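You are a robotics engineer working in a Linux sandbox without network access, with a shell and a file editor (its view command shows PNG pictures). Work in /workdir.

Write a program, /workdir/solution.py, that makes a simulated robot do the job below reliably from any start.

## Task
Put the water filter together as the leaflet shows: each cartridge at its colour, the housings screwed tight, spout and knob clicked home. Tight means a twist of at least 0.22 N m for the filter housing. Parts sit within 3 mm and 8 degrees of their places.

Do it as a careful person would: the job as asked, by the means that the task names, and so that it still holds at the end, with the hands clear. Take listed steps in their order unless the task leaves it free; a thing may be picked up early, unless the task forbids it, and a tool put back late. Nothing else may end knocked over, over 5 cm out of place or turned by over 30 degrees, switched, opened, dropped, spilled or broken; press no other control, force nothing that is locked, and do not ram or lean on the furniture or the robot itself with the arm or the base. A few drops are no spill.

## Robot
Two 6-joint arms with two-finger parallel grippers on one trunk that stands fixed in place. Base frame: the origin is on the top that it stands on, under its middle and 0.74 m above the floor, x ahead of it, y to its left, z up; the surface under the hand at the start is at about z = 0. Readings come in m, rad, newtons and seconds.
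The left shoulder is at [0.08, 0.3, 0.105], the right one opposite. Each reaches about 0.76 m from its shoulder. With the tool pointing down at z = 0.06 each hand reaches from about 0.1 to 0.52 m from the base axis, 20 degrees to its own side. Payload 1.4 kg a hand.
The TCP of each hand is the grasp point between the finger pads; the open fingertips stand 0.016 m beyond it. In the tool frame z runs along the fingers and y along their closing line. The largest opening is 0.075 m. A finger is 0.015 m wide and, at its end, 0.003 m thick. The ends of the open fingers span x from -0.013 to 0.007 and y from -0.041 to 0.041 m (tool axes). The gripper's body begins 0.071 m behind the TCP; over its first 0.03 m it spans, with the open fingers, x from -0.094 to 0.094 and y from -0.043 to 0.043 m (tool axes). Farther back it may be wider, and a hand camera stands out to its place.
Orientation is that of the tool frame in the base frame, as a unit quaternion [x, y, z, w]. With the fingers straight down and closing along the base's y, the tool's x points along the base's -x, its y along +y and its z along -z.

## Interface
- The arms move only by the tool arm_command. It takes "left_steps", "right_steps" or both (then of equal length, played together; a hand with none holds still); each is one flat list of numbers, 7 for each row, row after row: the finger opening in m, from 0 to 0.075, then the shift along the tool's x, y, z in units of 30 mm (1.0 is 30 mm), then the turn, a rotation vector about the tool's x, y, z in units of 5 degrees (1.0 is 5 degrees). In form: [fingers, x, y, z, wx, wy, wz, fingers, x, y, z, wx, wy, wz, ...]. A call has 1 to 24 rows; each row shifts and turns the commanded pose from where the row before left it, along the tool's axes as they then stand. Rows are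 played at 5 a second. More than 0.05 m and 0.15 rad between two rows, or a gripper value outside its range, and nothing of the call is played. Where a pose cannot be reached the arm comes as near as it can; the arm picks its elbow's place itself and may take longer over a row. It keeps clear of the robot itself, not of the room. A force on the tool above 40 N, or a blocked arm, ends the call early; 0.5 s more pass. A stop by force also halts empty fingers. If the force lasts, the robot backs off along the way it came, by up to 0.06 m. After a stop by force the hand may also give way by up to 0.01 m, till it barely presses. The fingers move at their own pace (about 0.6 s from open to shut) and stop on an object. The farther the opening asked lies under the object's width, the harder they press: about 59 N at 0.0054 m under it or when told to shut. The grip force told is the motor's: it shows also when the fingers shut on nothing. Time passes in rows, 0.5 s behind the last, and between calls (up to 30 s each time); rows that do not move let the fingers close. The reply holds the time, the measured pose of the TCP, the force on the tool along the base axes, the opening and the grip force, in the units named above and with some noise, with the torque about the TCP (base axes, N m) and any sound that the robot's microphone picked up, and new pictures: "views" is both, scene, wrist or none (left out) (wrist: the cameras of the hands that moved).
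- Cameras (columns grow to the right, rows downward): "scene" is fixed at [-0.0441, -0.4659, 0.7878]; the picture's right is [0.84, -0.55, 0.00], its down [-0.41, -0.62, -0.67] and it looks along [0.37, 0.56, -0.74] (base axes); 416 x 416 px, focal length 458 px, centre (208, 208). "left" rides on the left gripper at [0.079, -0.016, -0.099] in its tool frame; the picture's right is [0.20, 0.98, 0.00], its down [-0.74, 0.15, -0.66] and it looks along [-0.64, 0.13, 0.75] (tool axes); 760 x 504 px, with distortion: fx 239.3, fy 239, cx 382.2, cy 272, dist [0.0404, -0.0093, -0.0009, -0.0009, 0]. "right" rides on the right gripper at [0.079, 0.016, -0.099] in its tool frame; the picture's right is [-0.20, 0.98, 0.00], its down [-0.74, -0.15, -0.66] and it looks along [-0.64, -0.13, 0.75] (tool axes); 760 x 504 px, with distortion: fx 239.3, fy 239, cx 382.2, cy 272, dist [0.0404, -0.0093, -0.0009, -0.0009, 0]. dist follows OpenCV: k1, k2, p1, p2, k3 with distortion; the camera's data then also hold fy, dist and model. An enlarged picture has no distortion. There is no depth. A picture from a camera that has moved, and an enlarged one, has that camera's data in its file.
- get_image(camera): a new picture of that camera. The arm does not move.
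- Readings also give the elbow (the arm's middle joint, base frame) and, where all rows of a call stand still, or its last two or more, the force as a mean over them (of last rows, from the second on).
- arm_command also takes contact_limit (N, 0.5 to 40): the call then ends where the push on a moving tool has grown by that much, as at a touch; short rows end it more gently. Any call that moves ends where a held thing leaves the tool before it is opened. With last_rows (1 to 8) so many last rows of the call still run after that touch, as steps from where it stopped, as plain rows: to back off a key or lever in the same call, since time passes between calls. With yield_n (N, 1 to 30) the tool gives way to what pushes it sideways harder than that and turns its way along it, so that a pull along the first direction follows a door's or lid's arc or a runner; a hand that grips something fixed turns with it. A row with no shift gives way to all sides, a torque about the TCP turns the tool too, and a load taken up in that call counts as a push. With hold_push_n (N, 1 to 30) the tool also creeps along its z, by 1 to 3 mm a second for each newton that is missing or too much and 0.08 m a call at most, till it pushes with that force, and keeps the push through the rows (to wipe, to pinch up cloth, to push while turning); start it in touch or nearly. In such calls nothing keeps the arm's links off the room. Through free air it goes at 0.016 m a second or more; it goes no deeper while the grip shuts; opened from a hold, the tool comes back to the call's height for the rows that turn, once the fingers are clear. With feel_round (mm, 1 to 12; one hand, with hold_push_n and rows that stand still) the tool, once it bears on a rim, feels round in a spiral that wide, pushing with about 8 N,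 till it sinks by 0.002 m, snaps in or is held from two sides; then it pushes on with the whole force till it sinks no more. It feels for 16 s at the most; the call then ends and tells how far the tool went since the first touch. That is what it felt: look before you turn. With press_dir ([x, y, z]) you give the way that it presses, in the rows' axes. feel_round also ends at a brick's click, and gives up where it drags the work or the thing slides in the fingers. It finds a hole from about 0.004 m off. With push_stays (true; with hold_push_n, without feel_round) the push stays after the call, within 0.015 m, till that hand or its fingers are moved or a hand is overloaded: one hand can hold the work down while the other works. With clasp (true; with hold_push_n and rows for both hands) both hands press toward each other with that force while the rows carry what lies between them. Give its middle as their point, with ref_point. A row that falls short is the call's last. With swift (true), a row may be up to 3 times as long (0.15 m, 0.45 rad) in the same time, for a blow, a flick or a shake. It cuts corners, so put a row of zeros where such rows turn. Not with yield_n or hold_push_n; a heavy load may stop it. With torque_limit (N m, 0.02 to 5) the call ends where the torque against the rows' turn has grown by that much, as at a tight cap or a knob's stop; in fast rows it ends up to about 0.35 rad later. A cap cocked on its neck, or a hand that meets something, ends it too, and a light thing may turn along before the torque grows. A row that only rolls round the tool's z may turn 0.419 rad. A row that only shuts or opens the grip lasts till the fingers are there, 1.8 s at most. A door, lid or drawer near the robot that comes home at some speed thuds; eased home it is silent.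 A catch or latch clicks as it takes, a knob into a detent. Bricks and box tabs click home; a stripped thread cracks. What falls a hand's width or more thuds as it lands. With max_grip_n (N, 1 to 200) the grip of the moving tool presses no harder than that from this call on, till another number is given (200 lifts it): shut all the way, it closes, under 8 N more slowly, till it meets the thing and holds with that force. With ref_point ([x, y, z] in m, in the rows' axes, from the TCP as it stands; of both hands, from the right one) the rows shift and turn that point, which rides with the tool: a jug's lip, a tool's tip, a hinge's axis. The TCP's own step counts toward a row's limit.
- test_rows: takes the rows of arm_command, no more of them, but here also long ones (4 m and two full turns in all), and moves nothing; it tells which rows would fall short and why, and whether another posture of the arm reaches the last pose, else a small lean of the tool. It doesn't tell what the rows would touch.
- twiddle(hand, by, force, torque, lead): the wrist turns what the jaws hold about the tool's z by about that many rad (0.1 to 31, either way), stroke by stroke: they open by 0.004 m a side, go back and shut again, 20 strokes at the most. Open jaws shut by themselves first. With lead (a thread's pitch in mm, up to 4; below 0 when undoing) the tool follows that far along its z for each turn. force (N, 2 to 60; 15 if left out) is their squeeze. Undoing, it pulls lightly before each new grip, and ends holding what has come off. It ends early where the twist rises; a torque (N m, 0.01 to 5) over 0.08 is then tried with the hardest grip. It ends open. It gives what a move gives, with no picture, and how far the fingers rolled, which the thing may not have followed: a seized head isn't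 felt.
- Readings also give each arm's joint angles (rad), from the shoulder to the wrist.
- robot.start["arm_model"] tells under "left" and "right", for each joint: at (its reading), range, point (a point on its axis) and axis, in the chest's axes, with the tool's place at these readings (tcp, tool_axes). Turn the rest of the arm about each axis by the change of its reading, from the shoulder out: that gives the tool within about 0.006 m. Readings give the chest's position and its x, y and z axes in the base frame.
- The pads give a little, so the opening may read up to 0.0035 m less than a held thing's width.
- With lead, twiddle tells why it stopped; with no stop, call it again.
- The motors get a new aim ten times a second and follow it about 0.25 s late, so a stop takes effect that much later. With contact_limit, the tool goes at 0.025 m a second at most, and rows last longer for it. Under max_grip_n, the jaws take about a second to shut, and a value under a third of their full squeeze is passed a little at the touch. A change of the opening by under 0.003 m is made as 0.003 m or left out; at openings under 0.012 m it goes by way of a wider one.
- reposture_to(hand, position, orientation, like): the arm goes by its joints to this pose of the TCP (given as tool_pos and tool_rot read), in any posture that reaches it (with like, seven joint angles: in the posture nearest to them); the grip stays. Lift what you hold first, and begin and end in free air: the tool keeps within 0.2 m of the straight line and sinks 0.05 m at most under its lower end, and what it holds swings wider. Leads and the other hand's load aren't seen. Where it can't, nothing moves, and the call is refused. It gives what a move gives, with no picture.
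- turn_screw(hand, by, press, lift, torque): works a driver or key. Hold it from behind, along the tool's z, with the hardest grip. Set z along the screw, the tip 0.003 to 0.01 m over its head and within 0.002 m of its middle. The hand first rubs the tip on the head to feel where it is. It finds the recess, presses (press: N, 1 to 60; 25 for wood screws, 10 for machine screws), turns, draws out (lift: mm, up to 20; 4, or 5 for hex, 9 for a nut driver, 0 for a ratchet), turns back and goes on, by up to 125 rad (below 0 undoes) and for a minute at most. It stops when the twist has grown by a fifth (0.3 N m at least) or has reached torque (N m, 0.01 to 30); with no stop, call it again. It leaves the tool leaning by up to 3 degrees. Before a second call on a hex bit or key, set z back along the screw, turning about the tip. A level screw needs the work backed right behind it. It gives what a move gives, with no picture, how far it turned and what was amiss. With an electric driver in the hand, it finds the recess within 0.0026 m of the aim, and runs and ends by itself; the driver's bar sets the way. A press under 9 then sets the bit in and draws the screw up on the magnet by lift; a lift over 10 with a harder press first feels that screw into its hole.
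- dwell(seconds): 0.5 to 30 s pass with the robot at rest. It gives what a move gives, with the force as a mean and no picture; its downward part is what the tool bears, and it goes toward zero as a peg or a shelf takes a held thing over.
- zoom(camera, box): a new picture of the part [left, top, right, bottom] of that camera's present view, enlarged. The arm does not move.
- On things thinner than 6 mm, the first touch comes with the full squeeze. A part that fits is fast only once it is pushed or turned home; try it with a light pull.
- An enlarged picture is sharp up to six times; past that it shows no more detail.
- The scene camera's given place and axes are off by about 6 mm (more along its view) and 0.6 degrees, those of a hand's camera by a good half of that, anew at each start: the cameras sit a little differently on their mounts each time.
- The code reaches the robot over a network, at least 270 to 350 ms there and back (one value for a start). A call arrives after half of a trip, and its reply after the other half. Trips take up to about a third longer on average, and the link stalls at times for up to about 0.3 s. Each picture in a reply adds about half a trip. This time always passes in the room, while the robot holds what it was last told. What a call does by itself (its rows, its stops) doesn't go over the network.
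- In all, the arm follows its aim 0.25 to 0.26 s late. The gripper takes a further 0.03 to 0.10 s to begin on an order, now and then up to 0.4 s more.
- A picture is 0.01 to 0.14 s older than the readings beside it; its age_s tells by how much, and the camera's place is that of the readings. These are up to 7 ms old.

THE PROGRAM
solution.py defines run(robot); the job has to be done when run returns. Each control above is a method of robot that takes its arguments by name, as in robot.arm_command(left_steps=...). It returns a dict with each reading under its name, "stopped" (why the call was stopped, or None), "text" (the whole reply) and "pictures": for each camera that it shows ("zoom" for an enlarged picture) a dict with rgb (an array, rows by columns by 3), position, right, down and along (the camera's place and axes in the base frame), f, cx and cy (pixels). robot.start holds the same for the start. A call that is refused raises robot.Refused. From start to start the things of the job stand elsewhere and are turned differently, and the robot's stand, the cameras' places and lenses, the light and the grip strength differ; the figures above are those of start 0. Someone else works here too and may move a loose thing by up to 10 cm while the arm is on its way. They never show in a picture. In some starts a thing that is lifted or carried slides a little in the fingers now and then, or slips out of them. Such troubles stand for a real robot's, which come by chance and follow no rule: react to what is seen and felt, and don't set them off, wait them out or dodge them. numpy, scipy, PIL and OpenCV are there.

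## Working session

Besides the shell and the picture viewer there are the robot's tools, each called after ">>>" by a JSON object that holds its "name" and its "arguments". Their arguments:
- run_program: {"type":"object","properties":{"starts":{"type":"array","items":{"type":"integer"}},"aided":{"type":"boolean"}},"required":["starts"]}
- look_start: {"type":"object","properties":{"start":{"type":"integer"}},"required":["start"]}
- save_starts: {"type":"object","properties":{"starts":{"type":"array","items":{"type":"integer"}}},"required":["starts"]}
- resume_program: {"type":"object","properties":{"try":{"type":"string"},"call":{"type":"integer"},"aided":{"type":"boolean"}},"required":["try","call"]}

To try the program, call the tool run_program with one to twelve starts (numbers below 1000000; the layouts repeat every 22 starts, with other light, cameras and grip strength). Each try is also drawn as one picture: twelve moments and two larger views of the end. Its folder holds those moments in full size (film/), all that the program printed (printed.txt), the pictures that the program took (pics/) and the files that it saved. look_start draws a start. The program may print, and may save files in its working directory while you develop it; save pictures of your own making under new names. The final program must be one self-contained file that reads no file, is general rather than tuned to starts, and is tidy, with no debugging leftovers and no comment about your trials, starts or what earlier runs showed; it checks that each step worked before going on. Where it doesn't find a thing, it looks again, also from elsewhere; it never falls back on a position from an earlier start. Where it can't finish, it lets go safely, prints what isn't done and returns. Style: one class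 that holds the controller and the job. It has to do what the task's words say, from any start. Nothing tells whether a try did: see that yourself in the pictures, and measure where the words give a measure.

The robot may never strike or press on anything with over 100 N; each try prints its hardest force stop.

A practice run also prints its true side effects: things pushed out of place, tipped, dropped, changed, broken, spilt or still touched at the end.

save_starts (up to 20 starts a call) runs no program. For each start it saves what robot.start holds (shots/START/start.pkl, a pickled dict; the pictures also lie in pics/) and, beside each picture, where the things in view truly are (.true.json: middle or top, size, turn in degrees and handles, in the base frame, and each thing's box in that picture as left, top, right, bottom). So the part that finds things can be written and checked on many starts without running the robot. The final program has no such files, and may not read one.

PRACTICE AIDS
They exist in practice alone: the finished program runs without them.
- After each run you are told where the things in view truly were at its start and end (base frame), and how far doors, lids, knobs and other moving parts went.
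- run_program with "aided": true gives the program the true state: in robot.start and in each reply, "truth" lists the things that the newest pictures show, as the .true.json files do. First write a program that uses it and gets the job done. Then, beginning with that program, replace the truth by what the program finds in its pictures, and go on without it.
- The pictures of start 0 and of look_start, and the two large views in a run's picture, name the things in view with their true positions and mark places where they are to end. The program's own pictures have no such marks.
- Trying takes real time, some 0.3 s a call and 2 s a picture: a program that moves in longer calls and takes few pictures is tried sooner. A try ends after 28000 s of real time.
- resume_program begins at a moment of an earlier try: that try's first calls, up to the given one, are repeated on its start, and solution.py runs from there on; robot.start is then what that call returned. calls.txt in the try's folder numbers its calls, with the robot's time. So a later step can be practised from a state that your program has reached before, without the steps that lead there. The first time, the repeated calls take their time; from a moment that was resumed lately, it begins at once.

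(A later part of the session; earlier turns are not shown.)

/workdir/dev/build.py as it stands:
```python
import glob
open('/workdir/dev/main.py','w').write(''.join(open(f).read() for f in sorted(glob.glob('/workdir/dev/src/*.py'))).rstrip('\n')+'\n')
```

```bash
cd /workdir/dev; cat src/60_motion.py src/70_looking.py
```

```text
# ---------------------------------------------------------------- the job

def tool_steps(q):
    """The tool's shift and turn from each of these joint angles to the next, in its own axes."""
    tools = links(q)[:, 6]
    steps = inverse(tools[:-1]) @ tools[1:]
    return np.c_[steps[:, :3, 3], Rotation.from_matrix(steps[:, :3, :3]).as_rotvec()]


def between(a, b, speed=1.0):
    """Readings for the rows of a joint move from a to b, eased at both ends."""
    steps = tool_steps(np.linspace(a, b, 9))
    count = int(8 * max(norm(steps[:, :3]).max() / 0.032, norm(steps[:, 3:]).max() / 0.09) / speed) + 1
    paces = np.r_[0.4, np.ones(count), 0.4] if count > 1 else np.ones(2)
    return a + np.cumsum(paces / paces.sum())[:, None] * (b - a)


def effort(a, b):
    return norm((a - b) * [1.2, 1.2, 1, 0.6, 0.5, 0.35])


class FilterAssembly:
    """Calibrates the arms on the filter base, finds the parts and fits them in the leaflet's order."""

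    def __init__(self, robot):
        self.robot = robot
        self.random = np.random.default_rng(0)
        self.arms = [new_arm('left'), new_arm('right')]
        self.parts = []
        self.steps = []
        self.last_goal = None
        self.clicked = False
        self.station = np.eye(4)
        self.scene_pose = None
        self.reply = None
        self.note(robot.start)
        for arm in self.arms:
            self.forget_aim(arm)

    # ------------------------------------------------------------ moving

    def note(self, reply):
        self.reply = reply
        self.clicked |= 'snap' in str(reply.get('heard'))
        for arm in self.arms:
            told = frame(reply[f'{arm.name}_tool_pos'], Rotation.from_quat(reply[f'{arm.name}_tool_rot']).as_matrix())
            arm.q = joint_angles(inverse(arm.told_foot) @ told)[0]
            arm.width = reply[f'{arm.name}_opening']
            self.follow_hand(arm)

    @staticmethod
    def follow_hand(arm):
        if arm.held is not None:
            arm.held.pose = tool_pose(arm) @ arm.in_hand

    @staticmethod
    def forget_aim(arm):
        arm.aim, arm.slack = arm.q.copy(), np.array([-FRICTION, FRICTION])

    def send(self, arm, aims, **options):
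        """Takes the commanded pose through those of these joint angles. Tells whether all rows ran."""
        aims = np.vstack([arm.aim, aims])
        while len(long := np.flatnonzero(np.any(norm(tool_steps(aims).reshape(-1, 2, 3)) > (0.045, 0.14), 1))):
            aims = np.insert(aims, long + 1, (aims[long] + aims[long + 1]) / 2, 0)
        rows = np.insert(tool_steps(aims) / np.repeat((0.03, math.radians(5)), 3), 0, arm.opening, 1)
        for batch in np.array_split(rows, math.ceil(len(rows) / 24)):
            self.note(self.robot.arm_command(views='none', **{f'{arm.name}_steps': batch.ravel().tolist()}, **options))
            if self.reply['stopped'] or 'out of reach' in self.reply['text']:
                self.note(self.robot.dwell(seconds=1))
                self.forget_aim(arm)
                self.check_hold(arm)
                return False
        arm.aim = aims[-1]
        self.check_hold(arm)
        return True

    def check_hold(self, arm):
        part = arm.held
        if part is not None and arm.width < 0.7 * part.kind.width:
            arm.held = None
            self.lose(part)
            raise RuntimeError(f'the {part.kind.name} slipped out of the fingers')

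    def play(self, arm, path, touching=False):
        """Moves through these readings, aiming ahead of them by the friction of each joint.

        Moves that touch nothing also teach how large that friction is.
        """
        lag, way, aims = np.clip(arm.aim - arm.q, *arm.slack), arm.way, [arm.aim]
        start = arm.q
        for step, q in zip(np.diff(np.vstack([start, path]), axis=0), path):
            lag, way = np.clip(lag + 10 * step, *arm.slack), np.clip(way + step / BACKLASH, -1, 1)
            aims.append(q + lag)
        ran = self.send(arm, np.array(aims[1:] + aims[-1:]))
        arrived = ran and np.all(norm(tool_steps(np.array([arm.q, path[-1]])).reshape(2, 3)) < (0.02, 0.1))
        arm.way = way if arrived and len(path) > 3 else np.clip(arm.way + (arm.q - start) / BACKLASH, -1, 1)
        if arrived and not touching:
            for side, sign in enumerate((-1, 1)):
                slid = (lag == arm.slack[side]) & (sign * (arm.q - start) > 0.0015)
                change = 0.3 * slid * (np.clip(arm.aim - arm.q, -4 * FRICTION, 4 * FRICTION) - lag)
                arm.slack[side] += change
                arm.slack[1 - side] += change / 2
            drift = 0.15 * arm.slack.mean(0) * (arm.held is None)
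            arm.aim, arm.slack = arm.aim - drift, np.sort(arm.slack - drift, axis=0)
        return arrived

    def straight(self, arm, goal, step=0.008, touching=False):
        """Moves the tool along a straight line."""
        start = tool_pose(arm)
        whole = step_between(start, goal)
        count = int(max(norm(whole[:3]) / step, norm(whole[3:]) / 0.06)) + 1
        tools = nudged(start, whole * np.linspace(0, 1, count + 1)[1:, None])
        path, room = readings_for(arm, tools)
        for _ in range(3):
            path, room = readings_for(arm, tools, np.clip(arm.way + (path - arm.q) / BACKLASH, -1, 1))
        if room.min() < -0.1:
            raise RuntimeError('out of reach')
        return self.play(arm, np.clip(path, LOWEST + 0.015, HIGHEST - 0.015), touching)

    def settle(self, arm, goal, within=0.0009, point=ORIGIN):
        """Corrects the tool's pose till this point of the tool frame is where it belongs."""
        for _ in range(5):
            if norm(apply(tool_pose(arm), point[None]) - apply(goal, point[None]))[0] < within:
                break
            self.straight(arm, goal)

    def grip(self, arm, opening, force=200, rows=2):
        arm.opening = float(np.clip(opening, 0, WIDEST))
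        self.send(arm, np.tile(arm.aim, (rows, 1)), max_grip_n=force)
        return arm.width

    # ------------------------------------------------------------ finding a way

    def robot_feet(self, grown=0.0):
        """The feet of the arms and of the camera stand. The arms refuse to come near them, hence the growth."""
        feet = [rod(a.foot[:3, 3], a.foot[:3, 3] + 0.16 * Z, 0.05 + grown) for a in self.arms]
        plates = [box(a.foot[:3, 3] - 0.01 * X, np.add((0.038, 0.105, 0.008), np.multiply(grown, (1, 1, 5))))
                  for a in self.arms]
        return feet + plates + placed(inverse(self.station), [rod(ORIGIN, 0.12 * Z, 0.055)])

    def part_solids(self, apart=None):
        return [solid for part in self.parts if part.pose is not None and part is not apart
                for solid in placed(part.pose, part.kind.solids)]

    def obstacles(self, arm, apart, other_at):
        """All that the arm has to keep off, but for one part, with the other arm at these readings."""
        return [TABLE, BOARD, BASE] + SURROUNDINGS + FITTINGS + self.robot_feet(0.011) + self.part_solids(apart) \
            + arm_solids(self.other(arm), other_at)

    def in_the_way(self, arm):
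        return self.obstacles(arm, arm.held, self.other(arm).q) \
            + [post(HOLDER - 0.02 * Y, 0.165, 0.05)] * any(part.kind is SPOUT for part in self.lost())

    def other(self, arm):
        return self.arms[arm is self.arms[0]]

    @staticmethod
    def clearance(arm, q, solids, balls):
        frames = true_links(arm, q)
        points = apply(frames[..., 6, :, :], balls[:, :3])
        hand = (distance(points, solids, 0.065) - balls[:, 3]).min(-1)
        in_upper_arm = apply(inverse(frames[..., 1, :, :]), points)
        own = (distance(in_upper_arm, [rod(ORIGIN, 0.28 * Z, 0.055)]) - balls[:, 3]).min(-1)
        return np.minimum.reduce([hand, own, distance(link_balls(frames), solids).min(-1) - 0.048])

    @staticmethod
    def carried_balls(arm):
        balls = hand_balls(arm.side, max(arm.opening, arm.width))
        if arm.held is None:
            return balls
        skin = arm.held.kind.skin
        return np.vstack([balls, np.c_[apply(arm.in_hand, skin[:, :3]), skin[:, 3]]])

    def route(self, arm, goal, room, climb):
        """Readings to pass on the way to the goal, keeping this much room where its ends allow.

        Since things may have been moved, it also rises over all of them, at least as steeply as the climb.
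        """
        balls, ends = self.carried_balls(arm), np.array([arm.q, goal])
        groups = [(solids, slope, self.clearance(arm, ends, solids, balls))
                  for solids, slope in ((self.in_the_way(arm), 0.1), ([CLUTTER], climb)) if slope]
        tips = tool_pose(arm, ends)[:, :3, 3]

        def advance(a, b):
            """The stretch from a toward b that is free, and whether it gets there."""
            q = np.linspace(a, b, 3 + int(effort(a, b) / 0.03))
            away = norm(tool_pose(arm, q)[:, None, :3, 3] - tips)
            free = np.all([self.clearance(arm, q, solids, balls) > np.minimum(room, (gaps - 0.002 + slope * away).min(1))
                           for solids, slope, gaps in groups], 0)
            return (q, True) if free[1:].all() else (q[:max(np.argmin(free[1:]), 1)], False)

        def shortened(stops):
            for _ in range(40):
                way = np.vstack([np.linspace(a, b, 4, endpoint=False) for a, b in zip(stops, stops[1:])] + [goal])
                i, k = np.sort(self.random.choice(len(way), 2, replace=False))
                i, k = (i // 4 * 4, (k + 3) // 4 * 4) if self.random.random() < 0.7 else (i, k)
                shorter = stops[:(i + 3) // 4] + [way[i], way[k]] + stops[k // 4 + 1:]
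                costs = [sum(effort(a, b) + 0.2 for a, b in zip(s, s[1:])) for s in (shorter, stops)]
                if costs[0] < costs[1] - 0.01 and advance(way[i], way[k])[1]:
                    stops = shorter
            return stops

        if advance(*ends)[1]:
            return [goal]
        trees = [[[end]] for end in ends]
        for attempt in range(250):
            spread = self.random.uniform(0.1, 0.7) * (self.random.normal(size=6) * 0.7 - [0, 0.5, 0.2, 0, 0, 0])
            target = np.clip(arm.q + self.random.uniform(-0.1, 1.1) * (goal - arm.q) + spread, LOWEST + 0.08, HIGHEST - 0.08)
            if readings_for(arm, tool_pose(arm, target))[1] < 0.04:
                continue
            for tree in trees[::1 if attempt % 2 else -1]:
                branch = min(tree, key=lambda stops: effort(stops[-1], target))
                stretch, there = advance(branch[-1], target)
                target = stretch[-1]
                tree.append(branch + [target] * (len(stretch) > 1))
            if there:
                return shortened(trees[0][-1] + trees[1][-1][-2::-1])[1:]
        return None

    def travel(self, arm, goal):
        self.last_goal = arm, goal
        demands = [(0.02, 0.5), (0.02, 0.1), (0.01, 0.1)] + [(0.01, 0)] * (not self.lost())
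        stops = next(filter(None, (self.route(arm, goal, *demand) for demand in demands)), None)
        if stops is None:
            raise RuntimeError('no free way')
        speed = 1.0 if arm.held is None else 0.7
        if not self.play(arm, np.vstack([between(a, b, speed) for a, b in zip([arm.q] + stops, stops)])):
            raise RuntimeError('stopped on the way')

    def rest(self, arm):
        """Readings with the hand raised and swung as far aside as there is room."""
        q = np.array([(swing * arm.side, -0.4, -0.3, 1.3, 0, 0) for swing in (0.7, 0.5, 0.3, 0.1, -0.1)])
        room = self.clearance(arm, q, SURROUNDINGS, hand_balls(arm.side, WIDEST))
        return q[np.argmax(np.minimum(room, 0.03))]

    def park(self, arm):
        if effort(arm.q, self.rest(arm)) > 0.1:
            self.travel(arm, self.rest(arm))

    # ------------------------------------------------------------ looking

    def fit_camera(self, view, doubt, reaches):
        """Corrects the view's pose by the edges of the base and the board."""
        solids = self.part_solids()

        def evidence(pose, reach):
            view.pose = pose
            edges = station_edges(pose[:3, 3], reach > 7)
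            on_base = edges[:, 2] > 0.0101
            seen = in_sight(view, edges[:, :3], solids) & (on_base | ~hidden(pose[:3, 3], edges[:, :3], [BASE]))
            return [(view, edges[seen])]

        prior = view.pose
        span = 3 * math.sqrt(np.diag(doubt)[3:].max()) + 3 * math.sqrt(np.diag(doubt)[:3].max())
        start = prior
        for width, step in ((3, 0.02), (1.5, 0.007)):
            if span > 4 * step:
                angles = np.arange(-min(span, 0.15), min(span, 0.15) + 1e-6, step)
                moves = start @ frame(ORIGIN, turn(grid(angles, angles, angles))) @ inverse(start)
                edges = evidence(start, 8)[0][1][::2]
                start = inverse(best_move(view, edges, moves, width)) @ start if len(edges) else start
                span = 0.029
        fit = fit_pose(start, prior, doubt, evidence, reaches, -1)
        fit.sound = fit.good >= (40 if reaches[0] > 7 else 15) and fit.share > 0.5
        view.pose = fit.pose if fit.sound else prior
        return fit

    def hand_view(self, arm):
        view = new_view(self.robot.get_image(camera=arm.name)['pictures'][arm.name])
        view.q = joint_angles(inverse(arm.told_foot) @ view.pose @ inverse(arm.told_mount))[0]
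        view.way, view.solids = arm.way, arm_solids(self.other(arm)) + arm_solids(arm)[:1] + self.robot_feet()
        view.pose = arm.mount
        mask_hand(view, arm.width)
        return view

    def look(self, arm):
        """A picture of the arm's camera. Where it shows the base, it improves the arm's calibration."""
        view = self.hand_view(arm)
        view.pose, by_error, by_joint = camera_model(arm, view.q, view.way)
        doubt = by_error @ arm.doubt @ by_error.T + 2 * model_scatter(by_joint)
        view.fit = self.fit_camera(view, doubt, (12, 12, 8, 5, 3, 2, 2) if len(arm.sightings) < 5 else (7, 5, 3, 2, 2))
        if view.fit.sound:
            arm.sightings.append(Record(q=view.q, way=view.way, pose=view.pose, weight=view.fit.weight, pull=view.fit.pull))
            calibrate(arm)
        view.pose, view.tool = camera_model(arm, view.q, view.way, True)[0], true_links(arm, view.q, view.way)[6]
        view.colours = colour_map(view)
        self.follow_hand(arm)
        return view

    def look_scene(self):
        view = new_view(self.robot.get_image(camera='scene')['pictures']['scene'])
        view.pose = view.pose if self.scene_pose is None else self.scene_pose
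        view.solids = arm_solids(self.arms[0]) + arm_solids(self.arms[1]) + self.robot_feet()
        view.colours = colour_map(view)
        return view

    def find_station(self):
        """Finds the filter base in the scene picture; from then on places count from it."""
        view = self.look_scene()
        told = view.pose
        edges = station_edges(told[:3, 3] - 0.3 * X)[::4]
        spots = grid(np.arange(0.12, 0.5, 0.006), np.arange(-0.3, 0.36, 0.006), [0], np.arange(-0.3, 0.31, 0.05))
        station = best_move(view, edges, frame(spots[:, :3], turn(Z, spots[:, 3])), 2.5)
        view.pose, view.solids = inverse(station) @ told, placed(inverse(station), view.solids)
        doubt = np.diag([0.015] * 3 + [0.008, 0.008, 0.02]) ** 2
        view.pose = self.fit_camera(view, doubt, (8, 6, 4, 3)).pose
        slide = best_move(view, station_edges(view.pose[:3, 3]), frame(np.arange(-0.2, 0.2, 0.002)[:, None] * Y), 1.5)
        view.pose, view.solids = inverse(slide) @ view.pose, placed(inverse(slide), view.solids)
        fit = self.fit_camera(view, doubt / 4, (5, 4, 3, 2, 2))
        if not fit.sound:
            return False
        level = told @ inverse(view.pose)
        self.station = frame(level[:3, 3] * [1, 1, 0], turn(Z, math.atan2(level[1, 0], level[0, 0])))
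        self.scene_pose = view.pose
        for arm in self.arms:
            arm.foot = inverse(self.station) @ arm.told_foot
        return True

    def vantages(self, arm, target, nearest, farthest):
        """Free readings from which the hand's camera sees the target at such a distance, and the camera's poses."""
        q = self.random.uniform((-1.45, -1.0, -1.1, -0.2, -0.9, -1.5), (1.45, 0.9, 0.9, 1.42, 0.9, 1.5), (30000, 6))
        cameras = true_foot(arm) @ links(q)[:, 6] @ arm.mount
        seen = apply(inverse(cameras), target[None])[:, 0]
        x, y = (seen[:, :2] / np.maximum(seen[:, 2:], 1e-6)).T
        q = q[(abs(x) < 0.6) & (y > -0.8) & (y < -0.3) & (norm(seen) > nearest) & (norm(seen) < farthest)
              & (cameras[:, 2, 3] < 0.42)][:900]
        q = q[readings_for(arm, tool_pose(arm, q))[1] > 0.1]
        q = q[self.clearance(arm, q, self.in_the_way(arm) + [CLUTTER] * bool(self.lost()), self.carried_balls(arm)) > 0.025][:250]
        return q, tool_pose(arm, q) @ arm.mount

    def calibrate_arm(self, arm):
        """Looks at the base from postures that tell the most about the arm. Gives the views."""
        marks = grid((-0.05, 0.05), np.linspace(-0.165, 0.165, 5), [BASE_TOP])
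        q, cameras = self.vantages(arm, BASE.pose[:3, 3] + 0.03 * arm.side * Y, 0.22, 0.48)
        local = apply(inverse(cameras), marks)
        x, y = (local[..., i] / np.maximum(local[..., 2], 1e-3) for i in (0, 1))
        worth = np.mean(((abs(x) < 1.3) & (y > -1.0) & (y < -0.2)) * np.minimum(1, 0.3 / norm(local)), 1)
        views, left = [], list(range(len(q)))
        while left and len(arm.sightings) < 7 and len(views) < 14:
            gains = []
            for i in left:
                by_error = camera_model(arm, q[i], np.sign(q[i] - arm.q))[1] / np.array([0.001] * 3 + [0.003] * 3)[:, None]
                news = np.linalg.slogdet(np.eye(6) + by_error @ arm.doubt @ by_error.T)[1]
                gains.append((news if arm.sightings else 0) + 8 * worth[i] - 0.5 * effort(arm.q, q[i]))
            self.travel(arm, q[left.pop(int(np.argmax(gains)))])
            views.append(self.look(arm))
            if len(views) == 1:
                arm.mount = fit_mount(arm, views).pose
                calibrate(arm)
        mount = fit_mount(arm, views)
        if len(arm.sightings) < 5 or mount.share < 0.7:
            raise RuntimeError(f'the {arm.name} camera could not be calibrated')
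        arm.mount = mount.pose
        calibrate(arm)
        views = [view for view in views if view.fit.sound]
        for view, seen in zip(views, arm.sightings):
            view.pose = seen.pose
        return views

    def prepare(self):
        """Calibrates both arms, reads the labels and finds the parts."""
        found = self.find_station()
        for arm in self.arms:
            arm.opening = WIDEST
            self.play(arm, between(arm.q, arm.q + [0, -0.3, 0, -0.1, 0, 0], 0.7))
            self.play(arm, between(arm.q, self.rest(arm) * [found, 1, 1, 1, 1, 1]))
        if not (found or self.find_station()):
            raise RuntimeError('the filter base is not in sight')
        self.parts = [Record(kind=step.kind, colour=step.colour, pose=None, last_place=None, vote=0, fast=False, turned=None,
                             attempts=0)
                      for step in leaflet_steps(CARTRIDGE_COLOURS)[::-1]]
        views = []
        for arm in self.arms:
            views += self.calibrate_arm(arm)
            self.park(arm)
        self.steps = leaflet_steps(read_labels(views))
        self.locate_lost(views + [self.look_scene()])
```

```bash
cd /workdir/dev; cat src/72_parts.py src/80_plan.py
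```

```text
    # ------------------------------------------------------------ finding the parts

    def lost(self):
        return [part for part in self.parts if part.pose is None]

    def covered(self, part):
        return distance(middle_of(part.kind, part.pose), self.part_solids(part)) < -0.01

    def likes(self, part, views):
        explained = [solid for other in self.parts if other.colour == part.colour and other is not part
                     and other.pose is not None for solid in placed(other.pose, other.kind.solids)]
        return [likeness(view, part.colour, explained + RAILS * (part.colour == 'black')) for view in views]

    def hiding(self, part):
        """What may hide this part. A housing's clear wall and a seal's hole hide nothing worth the name."""
        return [BASE] + FITTINGS[:6:2] * (part.kind is SEAL) \
            + [solid for other in self.parts if other.pose is not None and other is not part and other.kind is not SEAL
               and not (part.kind is HOUSING and norm(other.pose[:2, 3] - part.pose[:2, 3]) < 0.01)
               for solid in placed(other.pose, other.kind.solids)]

    def edges_seen(self, part, pose, views):
        """The part's edges in each view. From as near as a held part is seen, shading outweighs its colour."""
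        solids, held = self.hiding(part), any(arm.held is part for arm in self.arms)
        edges = [moved(pose, part_edges(part, apply(inverse(pose), view.pose[None, :3, 3])[0])) for view in views]
        for rows in edges if held else ():
            rows[:, 9:] = ANY
        return [(view, rows[in_sight(view, rows[:, :3], solids)]) for view, rows in zip(views, edges)]

    def measure(self, part, views, pivot, spread, tries=0):
        """Fits the part to the views; its pose may be off by about the spread along and about the pivot's axes."""
        kind, axes, spread = part.kind, pivot[:3, :3], np.array(spread)
        root = np.block([[axes, np.cross(axes.T, part.pose[:3, 3] - pivot[:3, 3]).T], [0 * axes, axes]]) * spread
        starts = [part.pose, *nudged(part.pose, self.random.normal(size=(tries, 6)) @ root.T)]
        if kind is not SPOUT:
            likes = self.likes(part, views)
            starts.append(best_near(kind, part.pose, pivot, spread, views, likes, self.random))
        fits = [fit_pose(start, part.pose, root @ root.T, lambda pose, _: self.edges_seen(part, pose, views),
                         (8, 5, 3, 2, 2)[tries == 0:]) for start in starts]
        fit = max(fits, key=lambda fit: fit.support)
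        fit.score, fit.telling = len(views) * fit.share, len(views) * 0.6
        if kind is not SPOUT:
            fit.score, fit.telling = np.ravel(match(kind, fit.pose[None], views, likes, self.hiding(part)))
        fit.sound = fit.good >= 10 and fit.share > 0.35 and fit.score >= (1.25 - 2 * fit.share) * fit.telling
        return fit

    def guesses(self, part, views):
        """The most likely poses of a lost part: the best standing one, the best lying one and the best seat."""
        kind = part.kind
        if kind is SPOUT:
            poses = frame(HOLDER, turn(Z, WAYS) @ turn(Y, 0.07))
            part.pose = poses[0]
            traces = [[trace(view, edges, 2) for view, edges in self.edges_seen(part, pose, views) if len(edges)]
                      for pose in poses]
            return [poses[np.argmax([sum(np.sum(found & (abs(off) < 1.5)) for off, _, found in t) for t in traces])]]
        likes = self.likes(part, views)
        poses = likely_poses(kind, views, likes)
        poses = poses[distance(middle_of(kind, poses), [BASE] + self.part_solids(part)) > 0.4 * min(kind.radius, kind.length)]
        seats = np.array([step.seat if kind is HOUSING else step.home for step in self.steps if step.kind is kind])
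        groups = [group for group in (poses[poses[:, 2, 2] > 0.5], poses[poses[:, 2, 2] < 0.5], seats) if len(group)]
        return [group[np.argmax(match(kind, group, views, likes)[0])] for group in groups]

    def locate_lost(self, views):
        """Seeks the lost parts in these views."""
        for part in self.lost():
            kind, fits = part.kind, []
            spread = [min(kind.radius / 5, 0.003 + kind.length / 40)] * 3 + [0.12] * 3
            for part.pose in self.guesses(part, views):
                fit = self.measure(part, views, frame(middle_of(kind, part.pose)), spread)
                resting = at_rest(kind, fit.pose)
                fit.worth = fit.score * (0.5 + fit.share) * (1 if resting is None else 1.2)
                fit.pose = fit.pose if resting is None else resting
                fits.append(fit)
            best = max(fits, key=lambda fit: fit.worth)
            part.pose = best.pose if best.sound and best.score > 1.1 else None
            part.vote = float(kind is KNOB and best.pose[2, 2] > 0.9)
            if part.pose is not None:
                self.tell_ends(part, views)

    def tell_ends(self, part, views):
        """Turns the part's frame so that its open end is the lower one, as far as the views tell."""
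        if part.kind is HOUSING or part.kind is KNOB:
            part.vote += sum(end_vote(part, view, self.hiding(part)) for view in views)
            if part.vote < 0:
                part.pose, part.vote = flipped(part.kind, part.pose), -part.vote
        else:
            part.vote = math.inf

    def lose(self, part):
        part.last_place, part.pose = middle_of(part.kind, part.pose) * [1, 1, 0] + 0.03 * Z, None
        for step in self.steps:
            step.part = None if step.part is part else step.part

    def look_at(self, target, earlier, liking=lambda directions: 0):
        """A view of the target from the nearer arm, from another direction than the earlier views."""
        for arm in sorted(self.arms, key=lambda a: (a.held is not None, norm(a.foot[:3, 3] - target))):
            q, cameras = self.vantages(arm, target, 0.18, 0.4)
            if len(q):
                self.park(self.other(arm))
                eyes = cameras[:, :3, 3]
                directions = unit(eyes - target)
                solids = [s for s in self.part_solids() + self.robot_feet() if distance(target, [s]) > 0.005]
                news = np.min([norm(directions - unit(view.pose[:3, 3] - target)) for view in earlier] + [0 * q[:, 0] + 0.7], 0)
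                merit = news + liking(directions) + 0.5 * directions[:, 2] - hidden(target, eyes, solids) - 0.15 * effort(q, arm.q)
                self.travel(arm, q[np.argmax(merit)])
                return self.look(arm)
        return self.look_scene()

    def search(self, wanted):
        """Looks round for the lost parts: where they were last, then all over the table."""
        views = [self.look_scene()]
        self.check_places(views[0])
        targets = [part.last_place for part in self.lost() if part.last_place is not None for _ in range(3)]
        if any(part.kind is wanted for part in self.lost()):
            targets += [np.array((x, side * y, 0.03)) for side in (1, -1)
                        for x, y in ((-0.12, 0.12), (-0.1, 0.33), (-0.12, 0.48), (0.12, 0.42), (0.13, 0.25), (0.12, 0.05))]
        for target in targets:
            if self.lost():
                views.append(self.look_at(target, views))
                self.locate_lost(views)
        for part in self.lost():
            part.last_place = None

    def make_sure_of_ends(self, part):
        views = []
        while part.vote < 0.9 and len(views) < 3:
            middle, axis = middle_of(part.kind, part.pose), part.pose[:3, 2]
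            views.append(self.look_at(middle, views, lambda directions: -4 * abs(abs(directions @ axis) - 0.72)))
            self.confirm(part, views[-1])
            self.tell_ends(part, views[-1:])

    def check_places(self, view):
        """Counts as lost the tall parts that the view fails to show at their places. Tells whether all are there."""
        near = grid(*[(0, -0.007, 0.007)] * 3)
        missing = []
        for part in self.parts:
            if part.kind in (CARTRIDGE, HOUSING) and part.pose is not None and not part.fast and not self.covered(part):
                score, telling = match(part.kind, shifted(part.pose, near), [view], self.likes(part, [view]), self.hiding(part))
                missing += [part] * bool(np.all((telling > 0.4) & (score < -0.4 * telling)))
        for part in missing:
            self.lose(part)
        return not missing

    def confirm(self, part, view):
        """Measures a resting part anew."""
        if not self.check_places(view):
            raise RuntimeError('something has been moved')
        if part.kind is SPOUT:
            fit = self.measure(part, [view], frame(part.pose[:3, 3]), [0.002, 0.002, 0.0015, 0.03, 0.03, 1.0], 24)
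        else:
            turning = 0.1 if abs(part.pose[2, 2]) < 0.7 else 0.001
            fit = self.measure(part, [view], frame(middle_of(part.kind, part.pose)), [0.005, 0.005, 0.0015, 0.015, 0.015, turning])
        if not fit.sound:
            self.lose(part)
            raise RuntimeError(f'the {part.kind.name} is not where it was')
        part.pose = fit.pose

    # ------------------------------------------------------------ planning a carry

    def handling(self, arm, part, pose, grips):
        """How well the arm can take or leave the part at this pose with each grip: from 0 to 1."""
        kind, tools = part.kind, pose @ grips
        poses = np.stack([shifted(tools, share * lift_off(kind, pose) * Z) for share in (0, 0.35, 1)]
                         + [backed(tools, by) for by in (0.018, BACK_OFF)], -3)
        return self.merit(arm, part, poses, kind.width + 0.016)

    def merit(self, arm, part, poses, opening):
        """How well the tool gets through each row of poses, by room to move, clearance and ease of the wrist.

        Postures like those in which the present step has had a setback count less.
        """
        q, room = readings_for(arm, poses)
        room = np.minimum(room, 1.7 - abs(q[..., 0])).min(-1)
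        merit, able = np.zeros(room.shape), room > 0.05
        if able.any():
            solids = self.obstacles(arm, part, self.rest(self.other(arm)))
            gap = self.clearance(arm, q[able], solids, hand_balls(arm.side, opening)).min(-1)
            gap += 0.0035 * (part.kind is SEAL)             # so thin that the fingertips may touch what it lies on
            strain = np.mean(q[able][..., 4] ** 2 + 0.3 * q[able][..., 5] ** 2, -1)
            fair = (0.4 + 0.6 * np.minimum(room[able] / 0.2, 1)) * (0.5 + 0.5 * np.minimum(gap / 0.01, 1))
            for failed in arm.failed_at:
                fair *= np.clip(effort(q[able], failed).min(-1) / 0.6, 0.15, 1)
            merit[able] = np.where(gap > 0.0012, fair / (1 + 0.15 * strain), 0)
        return merit

    def free_spots(self, kind, reach, count):
        """Level spots with this much room round them: some that both arms reach well, some for each arm."""
        spots = grid(np.arange(-0.24, 0.22, 0.012), np.arange(-0.45, 0.45, 0.012), [0])
        floors = floor_under(spots[:, None] + (reach + 0.006) * spokes(8))
        spots[:, 2] = floors[:, 0]
        room = distance(spots + 0.012 * Z, [BASE] + SURROUNDINGS + FITTINGS + self.robot_feet() + self.part_solids()) - reach
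        usable = (np.ptp(floors, axis=1) == 0) & (room > 0.02)
        spots, room = spots[usable], np.minimum(room[usable], 0.06)
        awkward = [abs(norm(spots - arm.foot[:3, 3]) - 0.3) for arm in self.arms]
        chosen = []
        for cost in [np.max(awkward, 0)] * (2 * count) + awkward * count:
            crowded = sum(norm(spots - spot) < 0.05 for spot in chosen)
            chosen += [spots[np.argmin(crowded + 0.4 * cost - room + 0.03 * norm(spots))]] if len(spots) else []
        return chosen

    def places(self, part, seat, grips, thoroughness):
        """Where the part can be left: its seat, then spots to stand it on, then to lay it on.

        Each has its merits for both arms and all grips, and the value of the best way on to the seat.
        """
        kind, poses = part.kind, [seat]
        if thoroughness > 0 and kind is SPOUT:
            poses += [frame(HOLDER, turn(Z, k * math.pi / 2)) for k in range(4)]
        elif thoroughness > 0:
            poses += [frame(spot) for spot in self.free_spots(kind, kind.radius, 2)]
        if thoroughness > 1 and kind is not SPOUT and kind is not SEAL:
            poses += [posed(kind, spot + kind.radius * Z, turn(Z, k * math.pi / 2) @ turn(Y, math.pi / 2))
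                      for spot in self.free_spots(kind, kind.length / 2, 1) for k in range(4)]
        merits = np.array([[self.handling(arm, part, pose, grips).max(-1) for arm in self.arms] for pose in poses])
        merits[0] *= seating_quality(kind, grips[:, 0])
        carries = np.max(merits[:, None] * merits[None], (2, 3))
        values = np.r_[1.0, np.zeros(len(poses) - 1)]
        for _ in range(3):
            values[1:] = 0.7 * np.max(carries[1:] * values, 1)
        return [Record(pose=pose, final=pose is seat, merits=m, value=value) for pose, m, value in zip(poses, merits, values)]

    def plan(self, part, seat):
        """The arm and the grip to take the part with, and the places to choose from then. None if there is no way."""
        kind, grips = part.kind, grips_on(part.kind)
        axis = part.pose[:3, 2]
        if kind is not SPOUT and abs(axis[2]) < 0.95:
            level = unit(np.cross(Z, axis))
            part.pose = frame(part.pose[:3, 3], np.c_[np.cross(level, axis), level, axis])
        ends = [part.pose] + [flipped(kind, part.pose)] * (kind is CARTRIDGE or kind is SEAL)
        takes = np.array([[self.handling(arm, part, pose, grips) for arm in self.arms] for pose in ends])
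        lever = norm(np.cross(grips[:, 0, :3, 3] - kind.length / 2 * Z, part.pose[2, :3]))
        takes *= 1 - 3 * lever[:, None] * (kind is not SEAL)
        for thoroughness, enough in enumerate((0.3, 0.04, 0) if takes.any() else ()):
            places = self.places(part, seat, grips, thoroughness)
            values = takes * np.max([place.merits * place.value for place in places], 0)[..., None]
            if values.max() > enough:
                end, arm, grip, way = np.unravel_index(values.argmax(), values.shape)
                part.pose = ends[end]
                return self.arms[arm], grips[grip, way], places
        return None

    def choose_place(self, arm, places):
        """The best of these places for the part as it is held now, turned as suits the arm; or None."""
        kind, best, most = arm.held.kind, None, 0
        turns = frame(ORIGIN, turn(Z, WAYS[:1] if kind is SPOUT else WAYS))
        for place in places:
            values = self.handling(arm, arm.held, place.pose, turns @ inverse(arm.in_hand)) * (place.value + 1e-6)
            values *= seating_quality(kind, inverse(arm.in_hand)) if place.final else 1
            if values.max() > most:
                best, most = Record(pose=place.pose @ turns[values.argmax()], final=place.final), values.max()
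        return best
```

```bash
cd /workdir/dev; cat src/90_job.py; cat mk.py; cat sb.sh pl.sh
```

```text
    # ------------------------------------------------------------ handling

    def reach_in(self, arm, part, grip, opening, back=BACK_OFF):
        """Brings the open fingers round the part, after a close look at it. Tells whether it was still as planned."""
        self.park(self.other(arm))
        arm.opening, planned = min(opening, WIDEST), part.pose @ grip
        self.travel(arm, readings_for(arm, backed(planned, back))[0])
        self.confirm(part, self.look(arm))
        tool = part.pose @ grip
        if norm(step_between(planned, tool) * ([1] * 3 + [0.06] * 3)) > 0.008:
            return False
        arm.way_out = backed(tool, back)
        self.straight(arm, backed(tool, 0.022))
        self.straight(arm, tool, 0.005, touching=True)
        if norm(tool_pose(arm)[:3, 3] - tool[:3, 3]) > 0.005:
            raise RuntimeError(f'the fingers met something on their way to the {part.kind.name}')
        self.settle(arm, tool)
        return True

    def take(self, arm, part, grip):
        kind = part.kind
        if not self.reach_in(arm, part, grip, kind.width + 0.016):
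            return False
        if abs(self.grip(arm, 0, kind.squeeze, 6) - kind.width) > 0.003:
            raise RuntimeError(f'the fingers missed the {kind.name}')
        tool = tool_pose(arm)
        arm.held, arm.in_hand = part, inverse(tool) @ part.pose
        arm.in_hand[1, 3] -= (arm.in_hand @ grip)[1, 3]
        arm.way_out = shifted(tool, lift_off(kind, part.pose) * Z)
        self.withdraw(arm)
        self.inspect(arm)
        return True

    def inspect(self, arm):
        """Measures how the part sits between the fingers: as before, slid down, or slid and turned in any way."""
        view, part, fits = self.look(arm), arm.held, []
        across = view.tool[:3, 1]
        up = unit(Z - across * across[2])
        pivot = frame(view.tool[:3, 3], np.c_[np.cross(across, up), across, up])
        for aside, down, turned, tries, rarity in ((0.001, 0.001, 0.03, 0, 0), (0.001, 0.007, 0.04, 8, 8),
                                                   (0.006, 0.006, 0.18, 16, 14), (0.012, 0.012, 0.4, 60, 24)):
            if rarity < 20 or max(fit.share for fit in fits) < 0.6:
                spread = [aside, 0.0007, down, 0.02, turned, 0.02 + turned * (part.kind is SPOUT)]
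                fits.append(self.measure(part, [view], pivot, spread, tries))
                fits[-1].support -= rarity
        arm.in_hand = inverse(view.tool) @ max(fits, key=lambda fit: fit.support).pose
        self.follow_hand(arm)

    def withdraw(self, arm):
        if arm.way_out is not None:
            self.straight(arm, arm.way_out, 0.006)
            arm.way_out = None

    def let_go(self, arm):
        part, arm.held = arm.held, None
        self.grip(arm, arm.width + (0.009 if part.kind is SEAL else 0.016))
        arm.slack = np.array([-FRICTION, FRICTION])
        arm.way_out = backed(tool_pose(arm))
        self.withdraw(arm)

    def lower(self, arm, pose, height):
        """Brings the held part to this height over the pose."""
        goal = shifted(pose, height * Z) @ inverse(arm.in_hand)
        self.straight(arm, goal, 0.006, touching=True)
        if arm.held.pose[2, 3] > pose[2, 3] + height + 0.005:
            raise RuntimeError(f'the {arm.held.kind.name} met something on its way down')
        self.settle(arm, goal, point=arm.in_hand[:3, 3])

    def press(self, arm, pose, force):
        """Pushes the held part straight down onto the pose, by aiming each joint past it as its softness asks."""
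        tool = shifted(pose, (arm.held.pose[2, 3] - pose[2, 3] - 0.001) * Z) @ inverse(arm.in_hand)
        frames = true_links(arm)[:6]
        axes = (frames[:, :3, :3] @ JOINT_AXES[:, :, None])[..., 0]
        wind = dot(np.cross(axes, middle_of(arm.held.kind, pose) - frames[:, :3, 3]), -force * Z) / STIFFNESS
        return self.aim_at(arm, readings_for(arm, tool)[0] + wind + FRICTION * np.tanh(wind / FRICTION))

    def aim_at(self, arm, aim):
        rows = np.linspace(arm.aim, aim, int(effort(aim, arm.aim) / 0.025) + 2)
        return self.send(arm, np.vstack([rows[1:], aim]))

    def touch_down(self, arm, pose):
        """Lets the held part down till it bears lightly. Tells whether it has then come near the pose."""
        self.straight(arm, shifted(pose, 0.002 * Z) @ inverse(arm.in_hand), 0.004, touching=True)
        self.press(arm, pose, 2.5)
        return arm.held.pose[2, 3] < pose[2, 3] + 0.008

    def set_down(self, arm, pose):
        self.lower(arm, pose, 0.008)
        self.touch_down(arm, pose)
        self.aim_at(arm, arm.q)
        part = arm.held
        self.let_go(arm)
        part.pose = pose

    def find_seat(self, arm, seat):
        """Feels round for the seat till the held part sinks onto it."""
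        kind = arm.held.kind
        for offset in np.vstack([ORIGIN, 0.0018 * spokes(5), -0.0032 * spokes(7)]):
            if offset.any():
                self.lower(arm, shifted(seat, offset), kind.stops[-1])
            if self.touch_down(arm, shifted(seat, offset)):
                return
        raise RuntimeError(f'the {kind.name} does not go onto its seat')

    def click_home(self, arm, seat):
        """Pushes ever harder till the held part clicks, and once more for good measure."""
        part = arm.held
        for force in (7, 12, 16, 19, 22, 25, 28, 31, 34):
            part.fast = self.clicked
            if not self.press(arm, seat, force) or part.fast or part.pose[2, 3] < seat[2, 3] - 0.012:
                break
        part.fast = self.clicked

    def insert(self, arm, seat):
        """Sets the held part on its seat; a seal is dropped over its neck."""
        part, kind = arm.held, arm.held.kind
        self.clicked = False
        for height in kind.stops:
            if height != kind.stops[0]:
                self.inspect(arm)
            self.lower(arm, seat, height)
        if kind is SEAL:
            self.let_go(arm)
            part.pose = frame((*seat[:2, 3], BASE_TOP + 0.008), seat[:3, :3])
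            return
        self.find_seat(arm, seat)
        if kind is KNOB or kind is SPOUT:
            self.click_home(arm, seat)
        self.aim_at(arm, arm.q)
        self.let_go(arm)
        part.turned = 0
        self.check_seat(part, seat, self.look(arm))

    def deliver(self, arm, places):
        """Carries the held part to its seat or, failing that, to where it can be taken in a better grip."""
        place = self.choose_place(arm, places)
        if place is None:
            raise RuntimeError(f'there is no place for the {arm.held.kind.name}')
        over = shifted(place.pose, lift_off(arm.held.kind, place.pose) * Z)
        self.travel(arm, readings_for(arm, over @ inverse(arm.in_hand))[0])
        self.inspect(arm)
        arm.way_out = over @ inverse(arm.in_hand)
        (self.insert if place.final else self.set_down)(arm, place.pose)

    def check_seat(self, part, expected, *views):
        """Measures how a part sits on the base. If that is not as expected, it looks again from elsewhere."""
        lean, views, found = 0.05 if part.kind is SEAL else 0.015, list(views), None
        for count in range(3):
            part.pose = expected
            if count == len(views):
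                views.append(self.look_at(middle_of(part.kind, expected), views))
            fit = self.measure(part, views[-1:], expected, [0.0007, 0.0007, 0.004, lean, lean, 0.1], 4)
            found = fit.pose if fit.sound else found
            if fit.sound and miss(fit.pose, expected)[0] < 0.002:
                break
        if found is not None:
            part.pose = found
        elif not part.fast:
            self.lose(part)

    def tamp(self, part, home):
        """Presses a seal down its neck with a fingertip on each side."""
        axes = turn(Z, WAYS) @ tool_axes(0, np.radians([0, 10, 20]))[:, None]
        tools = (home @ frame(0.002 * Z, axes) @ frame((-0.0015, 0, -0.016))).reshape(-1, 4, 4)
        poses = np.stack([shifted(tools, height * Z) for height in (0, 0.02, 0.05)], 1)
        merits = [self.merit(arm, part, poses, 0.048) / (3 + effort(readings_for(arm, tools)[0], arm.q)) for arm in self.arms]
        if not np.any(merits):
            raise RuntimeError('no room to press the seal down')
        side, best = np.unravel_index(np.argmax(merits * self.random.uniform(0.8, 1, len(tools))), np.shape(merits))
        arm, (low, near, high) = self.arms[side], poses[best]
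        self.park(self.other(arm))
        arm.opening = 0.048
        self.travel(arm, readings_for(arm, high)[0])
        self.look(arm)
        arm.way_out = high
        self.straight(arm, near)
        self.settle(arm, near)
        self.straight(arm, low, 0.004, touching=True)
        self.withdraw(arm)
        self.check_seat(part, home, self.look(arm))
        part.fast = part.pose is not None and miss(part.pose, home)[0] < 0.002

    # ------------------------------------------------------------ screwing

    def best_stroke(self, part, seat):
        """An arm and the tool's poses, in the seat's frame, along the longest good clockwise stroke."""
        grips = frame(0.101 * Z, turn(Z, -WAYS) @ tool_axes(0, np.radians([12, 18, 25, 35, 45]))[:, None]) @ frame(-0.001 * X)
        tools, best, most = seat @ grips, None, 0
        for arm in self.arms:
            merits = self.merit(arm, part, np.stack([tools, backed(tools, 0.012)], -3), 0.068)
            free = self.merit(arm, part, np.stack([backed(tools, 0.022), backed(tools, 0.035)], -3), 0.068) > 0
            for tilt, start, count in grid(range(len(grips)), range(24), range(3, 10)):
                ways = (start + np.arange(count)) % 24
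                value = merits[tilt, ways].min() * (count - 1) / (1 + 0.15 * tilt) * free[tilt, ways].any()
                if value > most:
                    best, most = (arm, grips[tilt, ways], np.flatnonzero(free[tilt, ways])), value
        if best is None:
            raise RuntimeError('no room to turn the housing')
        return best

    def sweep(self, arm, tools, touching):
        """Swings the tool from the first of these poses through the others.

        Gives the twist that it then meets, or that of a tight housing if it was stopped.
        """
        q = readings_for(arm, tools)[0]
        arrived = self.play(arm, readings_for(arm, tools[1:], np.sign(np.diff(q, axis=0)))[0], touching)
        return max(self.reply[f'{arm.name}_ft_torque'][2], -math.inf if arrived else 1.5 * TIGHT)

    def grip_housing(self, arm, tool, squeeze):
        self.settle(arm, tool, 0.001)
        if abs(self.grip(arm, 0, squeeze, 4) - HOUSING.width) > 0.003:
            raise RuntimeError('the fingers missed the housing')

    def stroke(self, arm, tools, squeeze, rise):
        """Grips the housing, turns it along these poses, lets go and comes back. Gives the twist that it took."""
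        self.grip_housing(arm, tools[0], squeeze)
        twist = self.sweep(arm, subdivided(shifted(tools, np.linspace(ORIGIN, rise * Z, len(tools))), 2), True)
        self.grip(arm, 0.067)
        self.sweep(arm, subdivided(tools[::-1], 2), False)
        return twist

    def tighten(self, arm, tools, idle):
        """Turns the housing on bit by bit in a firm grip. Tells whether the twist rose well past that of a tight one."""
        self.grip_housing(arm, tools[0], 32)
        tools, tight = subdivided(tools, 12), False
        for count in range(2, len(tools) + 1):
            if tight := self.sweep(arm, tools[count - 2:count], True) > idle + 2 * TIGHT:
                break
        self.aim_at(arm, arm.q)
        self.grip(arm, 0.067)
        self.sweep(arm, tools[count - 1::-1], False)
        return tight

    def screw_down(self, arm, part, tools):
        """Turns the housing till it is tight. The light grip is a clutch: it slips before the loose base can turn."""
        twists = []
        while part.turned < 4.6 and not part.fast:
            idle = min(np.median(twists or [0.08]), 0.2)
            twists.append(self.stroke(arm, tools, 11, -0.0015))
            part.turned += (len(tools) - 1) / len(WAYS)
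            part.fast = twists[-1] > idle + 0.13 and self.tighten(arm, tools[:4], idle)

    def unscrew(self, arm, part, tools):
        self.sweep(arm, subdivided(tools, 2), False)
        for _ in range(math.ceil((min(part.turned, 3) + 0.5) * len(WAYS) / (len(tools) - 1))):
            self.stroke(arm, tools[::-1], 32 if part.fast else 15, 0.0015)
            part.fast = False
        part.turned = None
        self.sweep(arm, subdivided(tools[::-1], 2), False)

    def turn_housing(self, part, step, work):
        """Brings an open hand round the housing's cap, does the work there and takes the hand out again."""
        arm, grips, entries = self.best_stroke(part, step.seat)
        tools, entry = step.seat @ grips, entries[0]
        self.park(self.other(arm))
        arm.opening = 0.068
        self.travel(arm, readings_for(arm, backed(tools[entry], 0.035))[0])
        self.look(arm)
        arm.way_out = backed(tools[entry], 0.035)
        self.straight(arm, tools[entry], 0.005)
        if entry:
            self.sweep(arm, subdivided(tools[entry::-1], 2), False)
        arm.way_out = shifted(tools[0], 0.012 * Z)
        work(arm, part, tools)
        if entry:
            self.sweep(arm, subdivided(tools[:entry + 1], 2), False)
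        arm.way_out = backed(tools[entry], 0.035)
        self.withdraw(arm)
        self.check_seat(part, step.home if part.fast else step.seat, self.look(arm))

    # ------------------------------------------------------------ the steps

    def advance(self, step):
        """Takes the next action toward this step."""
        if step.tries == 1:
            for arm in self.arms:
                arm.failed_at = []
        self.search(step.kind)
        if step is not self.next_step():
            return
        loose = [part for part in self.parts if part.kind is step.kind and part.colour == step.colour
                 and part.pose is not None and not any(part is other.part for other in self.steps)]
        loose.sort(key=lambda part: norm(part.pose[:3, 3] - step.seat[:3, 3]))
        if loose and self.finish_step(step, loose[0]):
            return
        for part in sorted(loose, key=lambda part: part.attempts // 3):
            part.attempts += 1
            self.make_sure_of_ends(part)
            if plan := self.plan(part, step.seat):
                arm, grip, places = plan
                if self.take(arm, part, grip):
                    self.deliver(arm, places)
                return
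        raise RuntimeError(f'no {step.kind.name} can be ' + ('taken' if loose else 'found'))

    def finish_step(self, step, part):
        """Fastens a part that is on its seat, and counts the step as done once the part is home."""
        kind, (off, lean) = step.kind, miss(part.pose, step.home)
        home = off < 0.003 and lean < 0.12
        if part.fast and (home or kind is not HOUSING) or kind is CARTRIDGE and home:
            step.part = part
        elif kind is SEAL and off < 0.016:
            self.tamp(part, step.home)
        elif kind is HOUSING and part.turned is not None and off < THREAD + 0.004 and lean < 0.1:
            self.turn_housing(part, step, self.unscrew if part.fast or part.turned > 4.5 else self.screw_down)
        else:
            return False
        return True

    def recover(self, step):
        """After a setback: backs the hands out, puts aside what they hold and sees to the bare cartridges."""
        for arm in self.arms:
            if arm.held is None and arm.opening == 0:
                self.grip(arm, arm.width + 0.016)
            self.withdraw(arm)
            if arm.held is not None:
                self.deliver(arm, self.places(arm.held, step.seat, grips_on(arm.held.kind), 2)[1:])
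        for done in self.steps:
            if done.kind is CARTRIDGE and done.part is not None and not self.covered(done.part):
                part, done.part = done.part, None
                self.check_seat(part, done.home)

    def next_step(self):
        return next((step for step in self.steps if step.part is None), None)

    def attempt(self, action, *arguments):
        try:
            action(*arguments)
            return True
        except (RuntimeError, self.robot.Refused) as setback:
            print(f'Setback: {setback}.')
            if self.last_goal is not None:
                arm, q = self.last_goal
                arm.failed_at.append(q)
            self.last_goal = None
            return False

    def run(self):
        if self.steps or self.attempt(self.prepare):
            well = True
            while (step := self.next_step()) and step.tries < 24:
                step.tries += 1
                well = self.attempt(self.advance if well else self.recover, step)
        for arm in self.arms:
            self.attempt(self.park, arm)
        undone = [f'{step.colour} {step.kind.name}' for step in self.steps or leaflet_steps(CARTRIDGE_COLOURS) if step.part is None]
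        print('Not fitted: ' + ', '.join(undone) + '.' if undone else 'The filter is put together.')


def run(robot):
    FilterAssembly(robot).run()
"""mk.py [try call]: solution.py = main + harness"""
import sys
exec(open('/workdir/dev/build.py').read())
d=open('/workdir/dev/dbg.txt').read();m=open('/workdir/dev/main.py').read()
open('/workdir/dev/traced.py','w').write(m+d)
if len(sys.argv)>2: d=d.replace('RESUME = None',f'RESUME = ({sys.argv[1]!r}, {sys.argv[2]})')
open('/workdir/solution.py','w').write(m+d)
#!/bin/bash
# summary of odd events in runs
for d in "$@"; do f=/workdir/runs/$d/trace.txt; [ -f $f ] || f=/workdir/runs/$d/printed.txt; echo "== $d"; grep -E "Setback|TRUTH|LOST|no route|leant|thud|crack|left the tool|force on|inspect H[123]|Not fitted|put together|Error|out of reach|stopped in" $f | sed -E 's/ +/ /g; s/\[ /[/g' | cut -c1-170 | uniq -c | head -${N:-30}; done
#!/bin/bash
# pl.sh dir from to : compact printed.txt between call numbers
awk -v a=${2:-0} -v b=${3:-99999} '{ if (match($0,/^#[0-9]+/)) n=substr($0,2,RLENGTH-1)+0; if (n>=a && n<=b) print }' $(ls /workdir/runs/$1/trace.txt /workdir/runs/$1/printed.txt 2>/dev/null | tail -1) | sed -E 's/ +/ /g; s/\[ /[/g; s/measure //; s/good //; s/share //; s/score //' | cut -c1-170
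```

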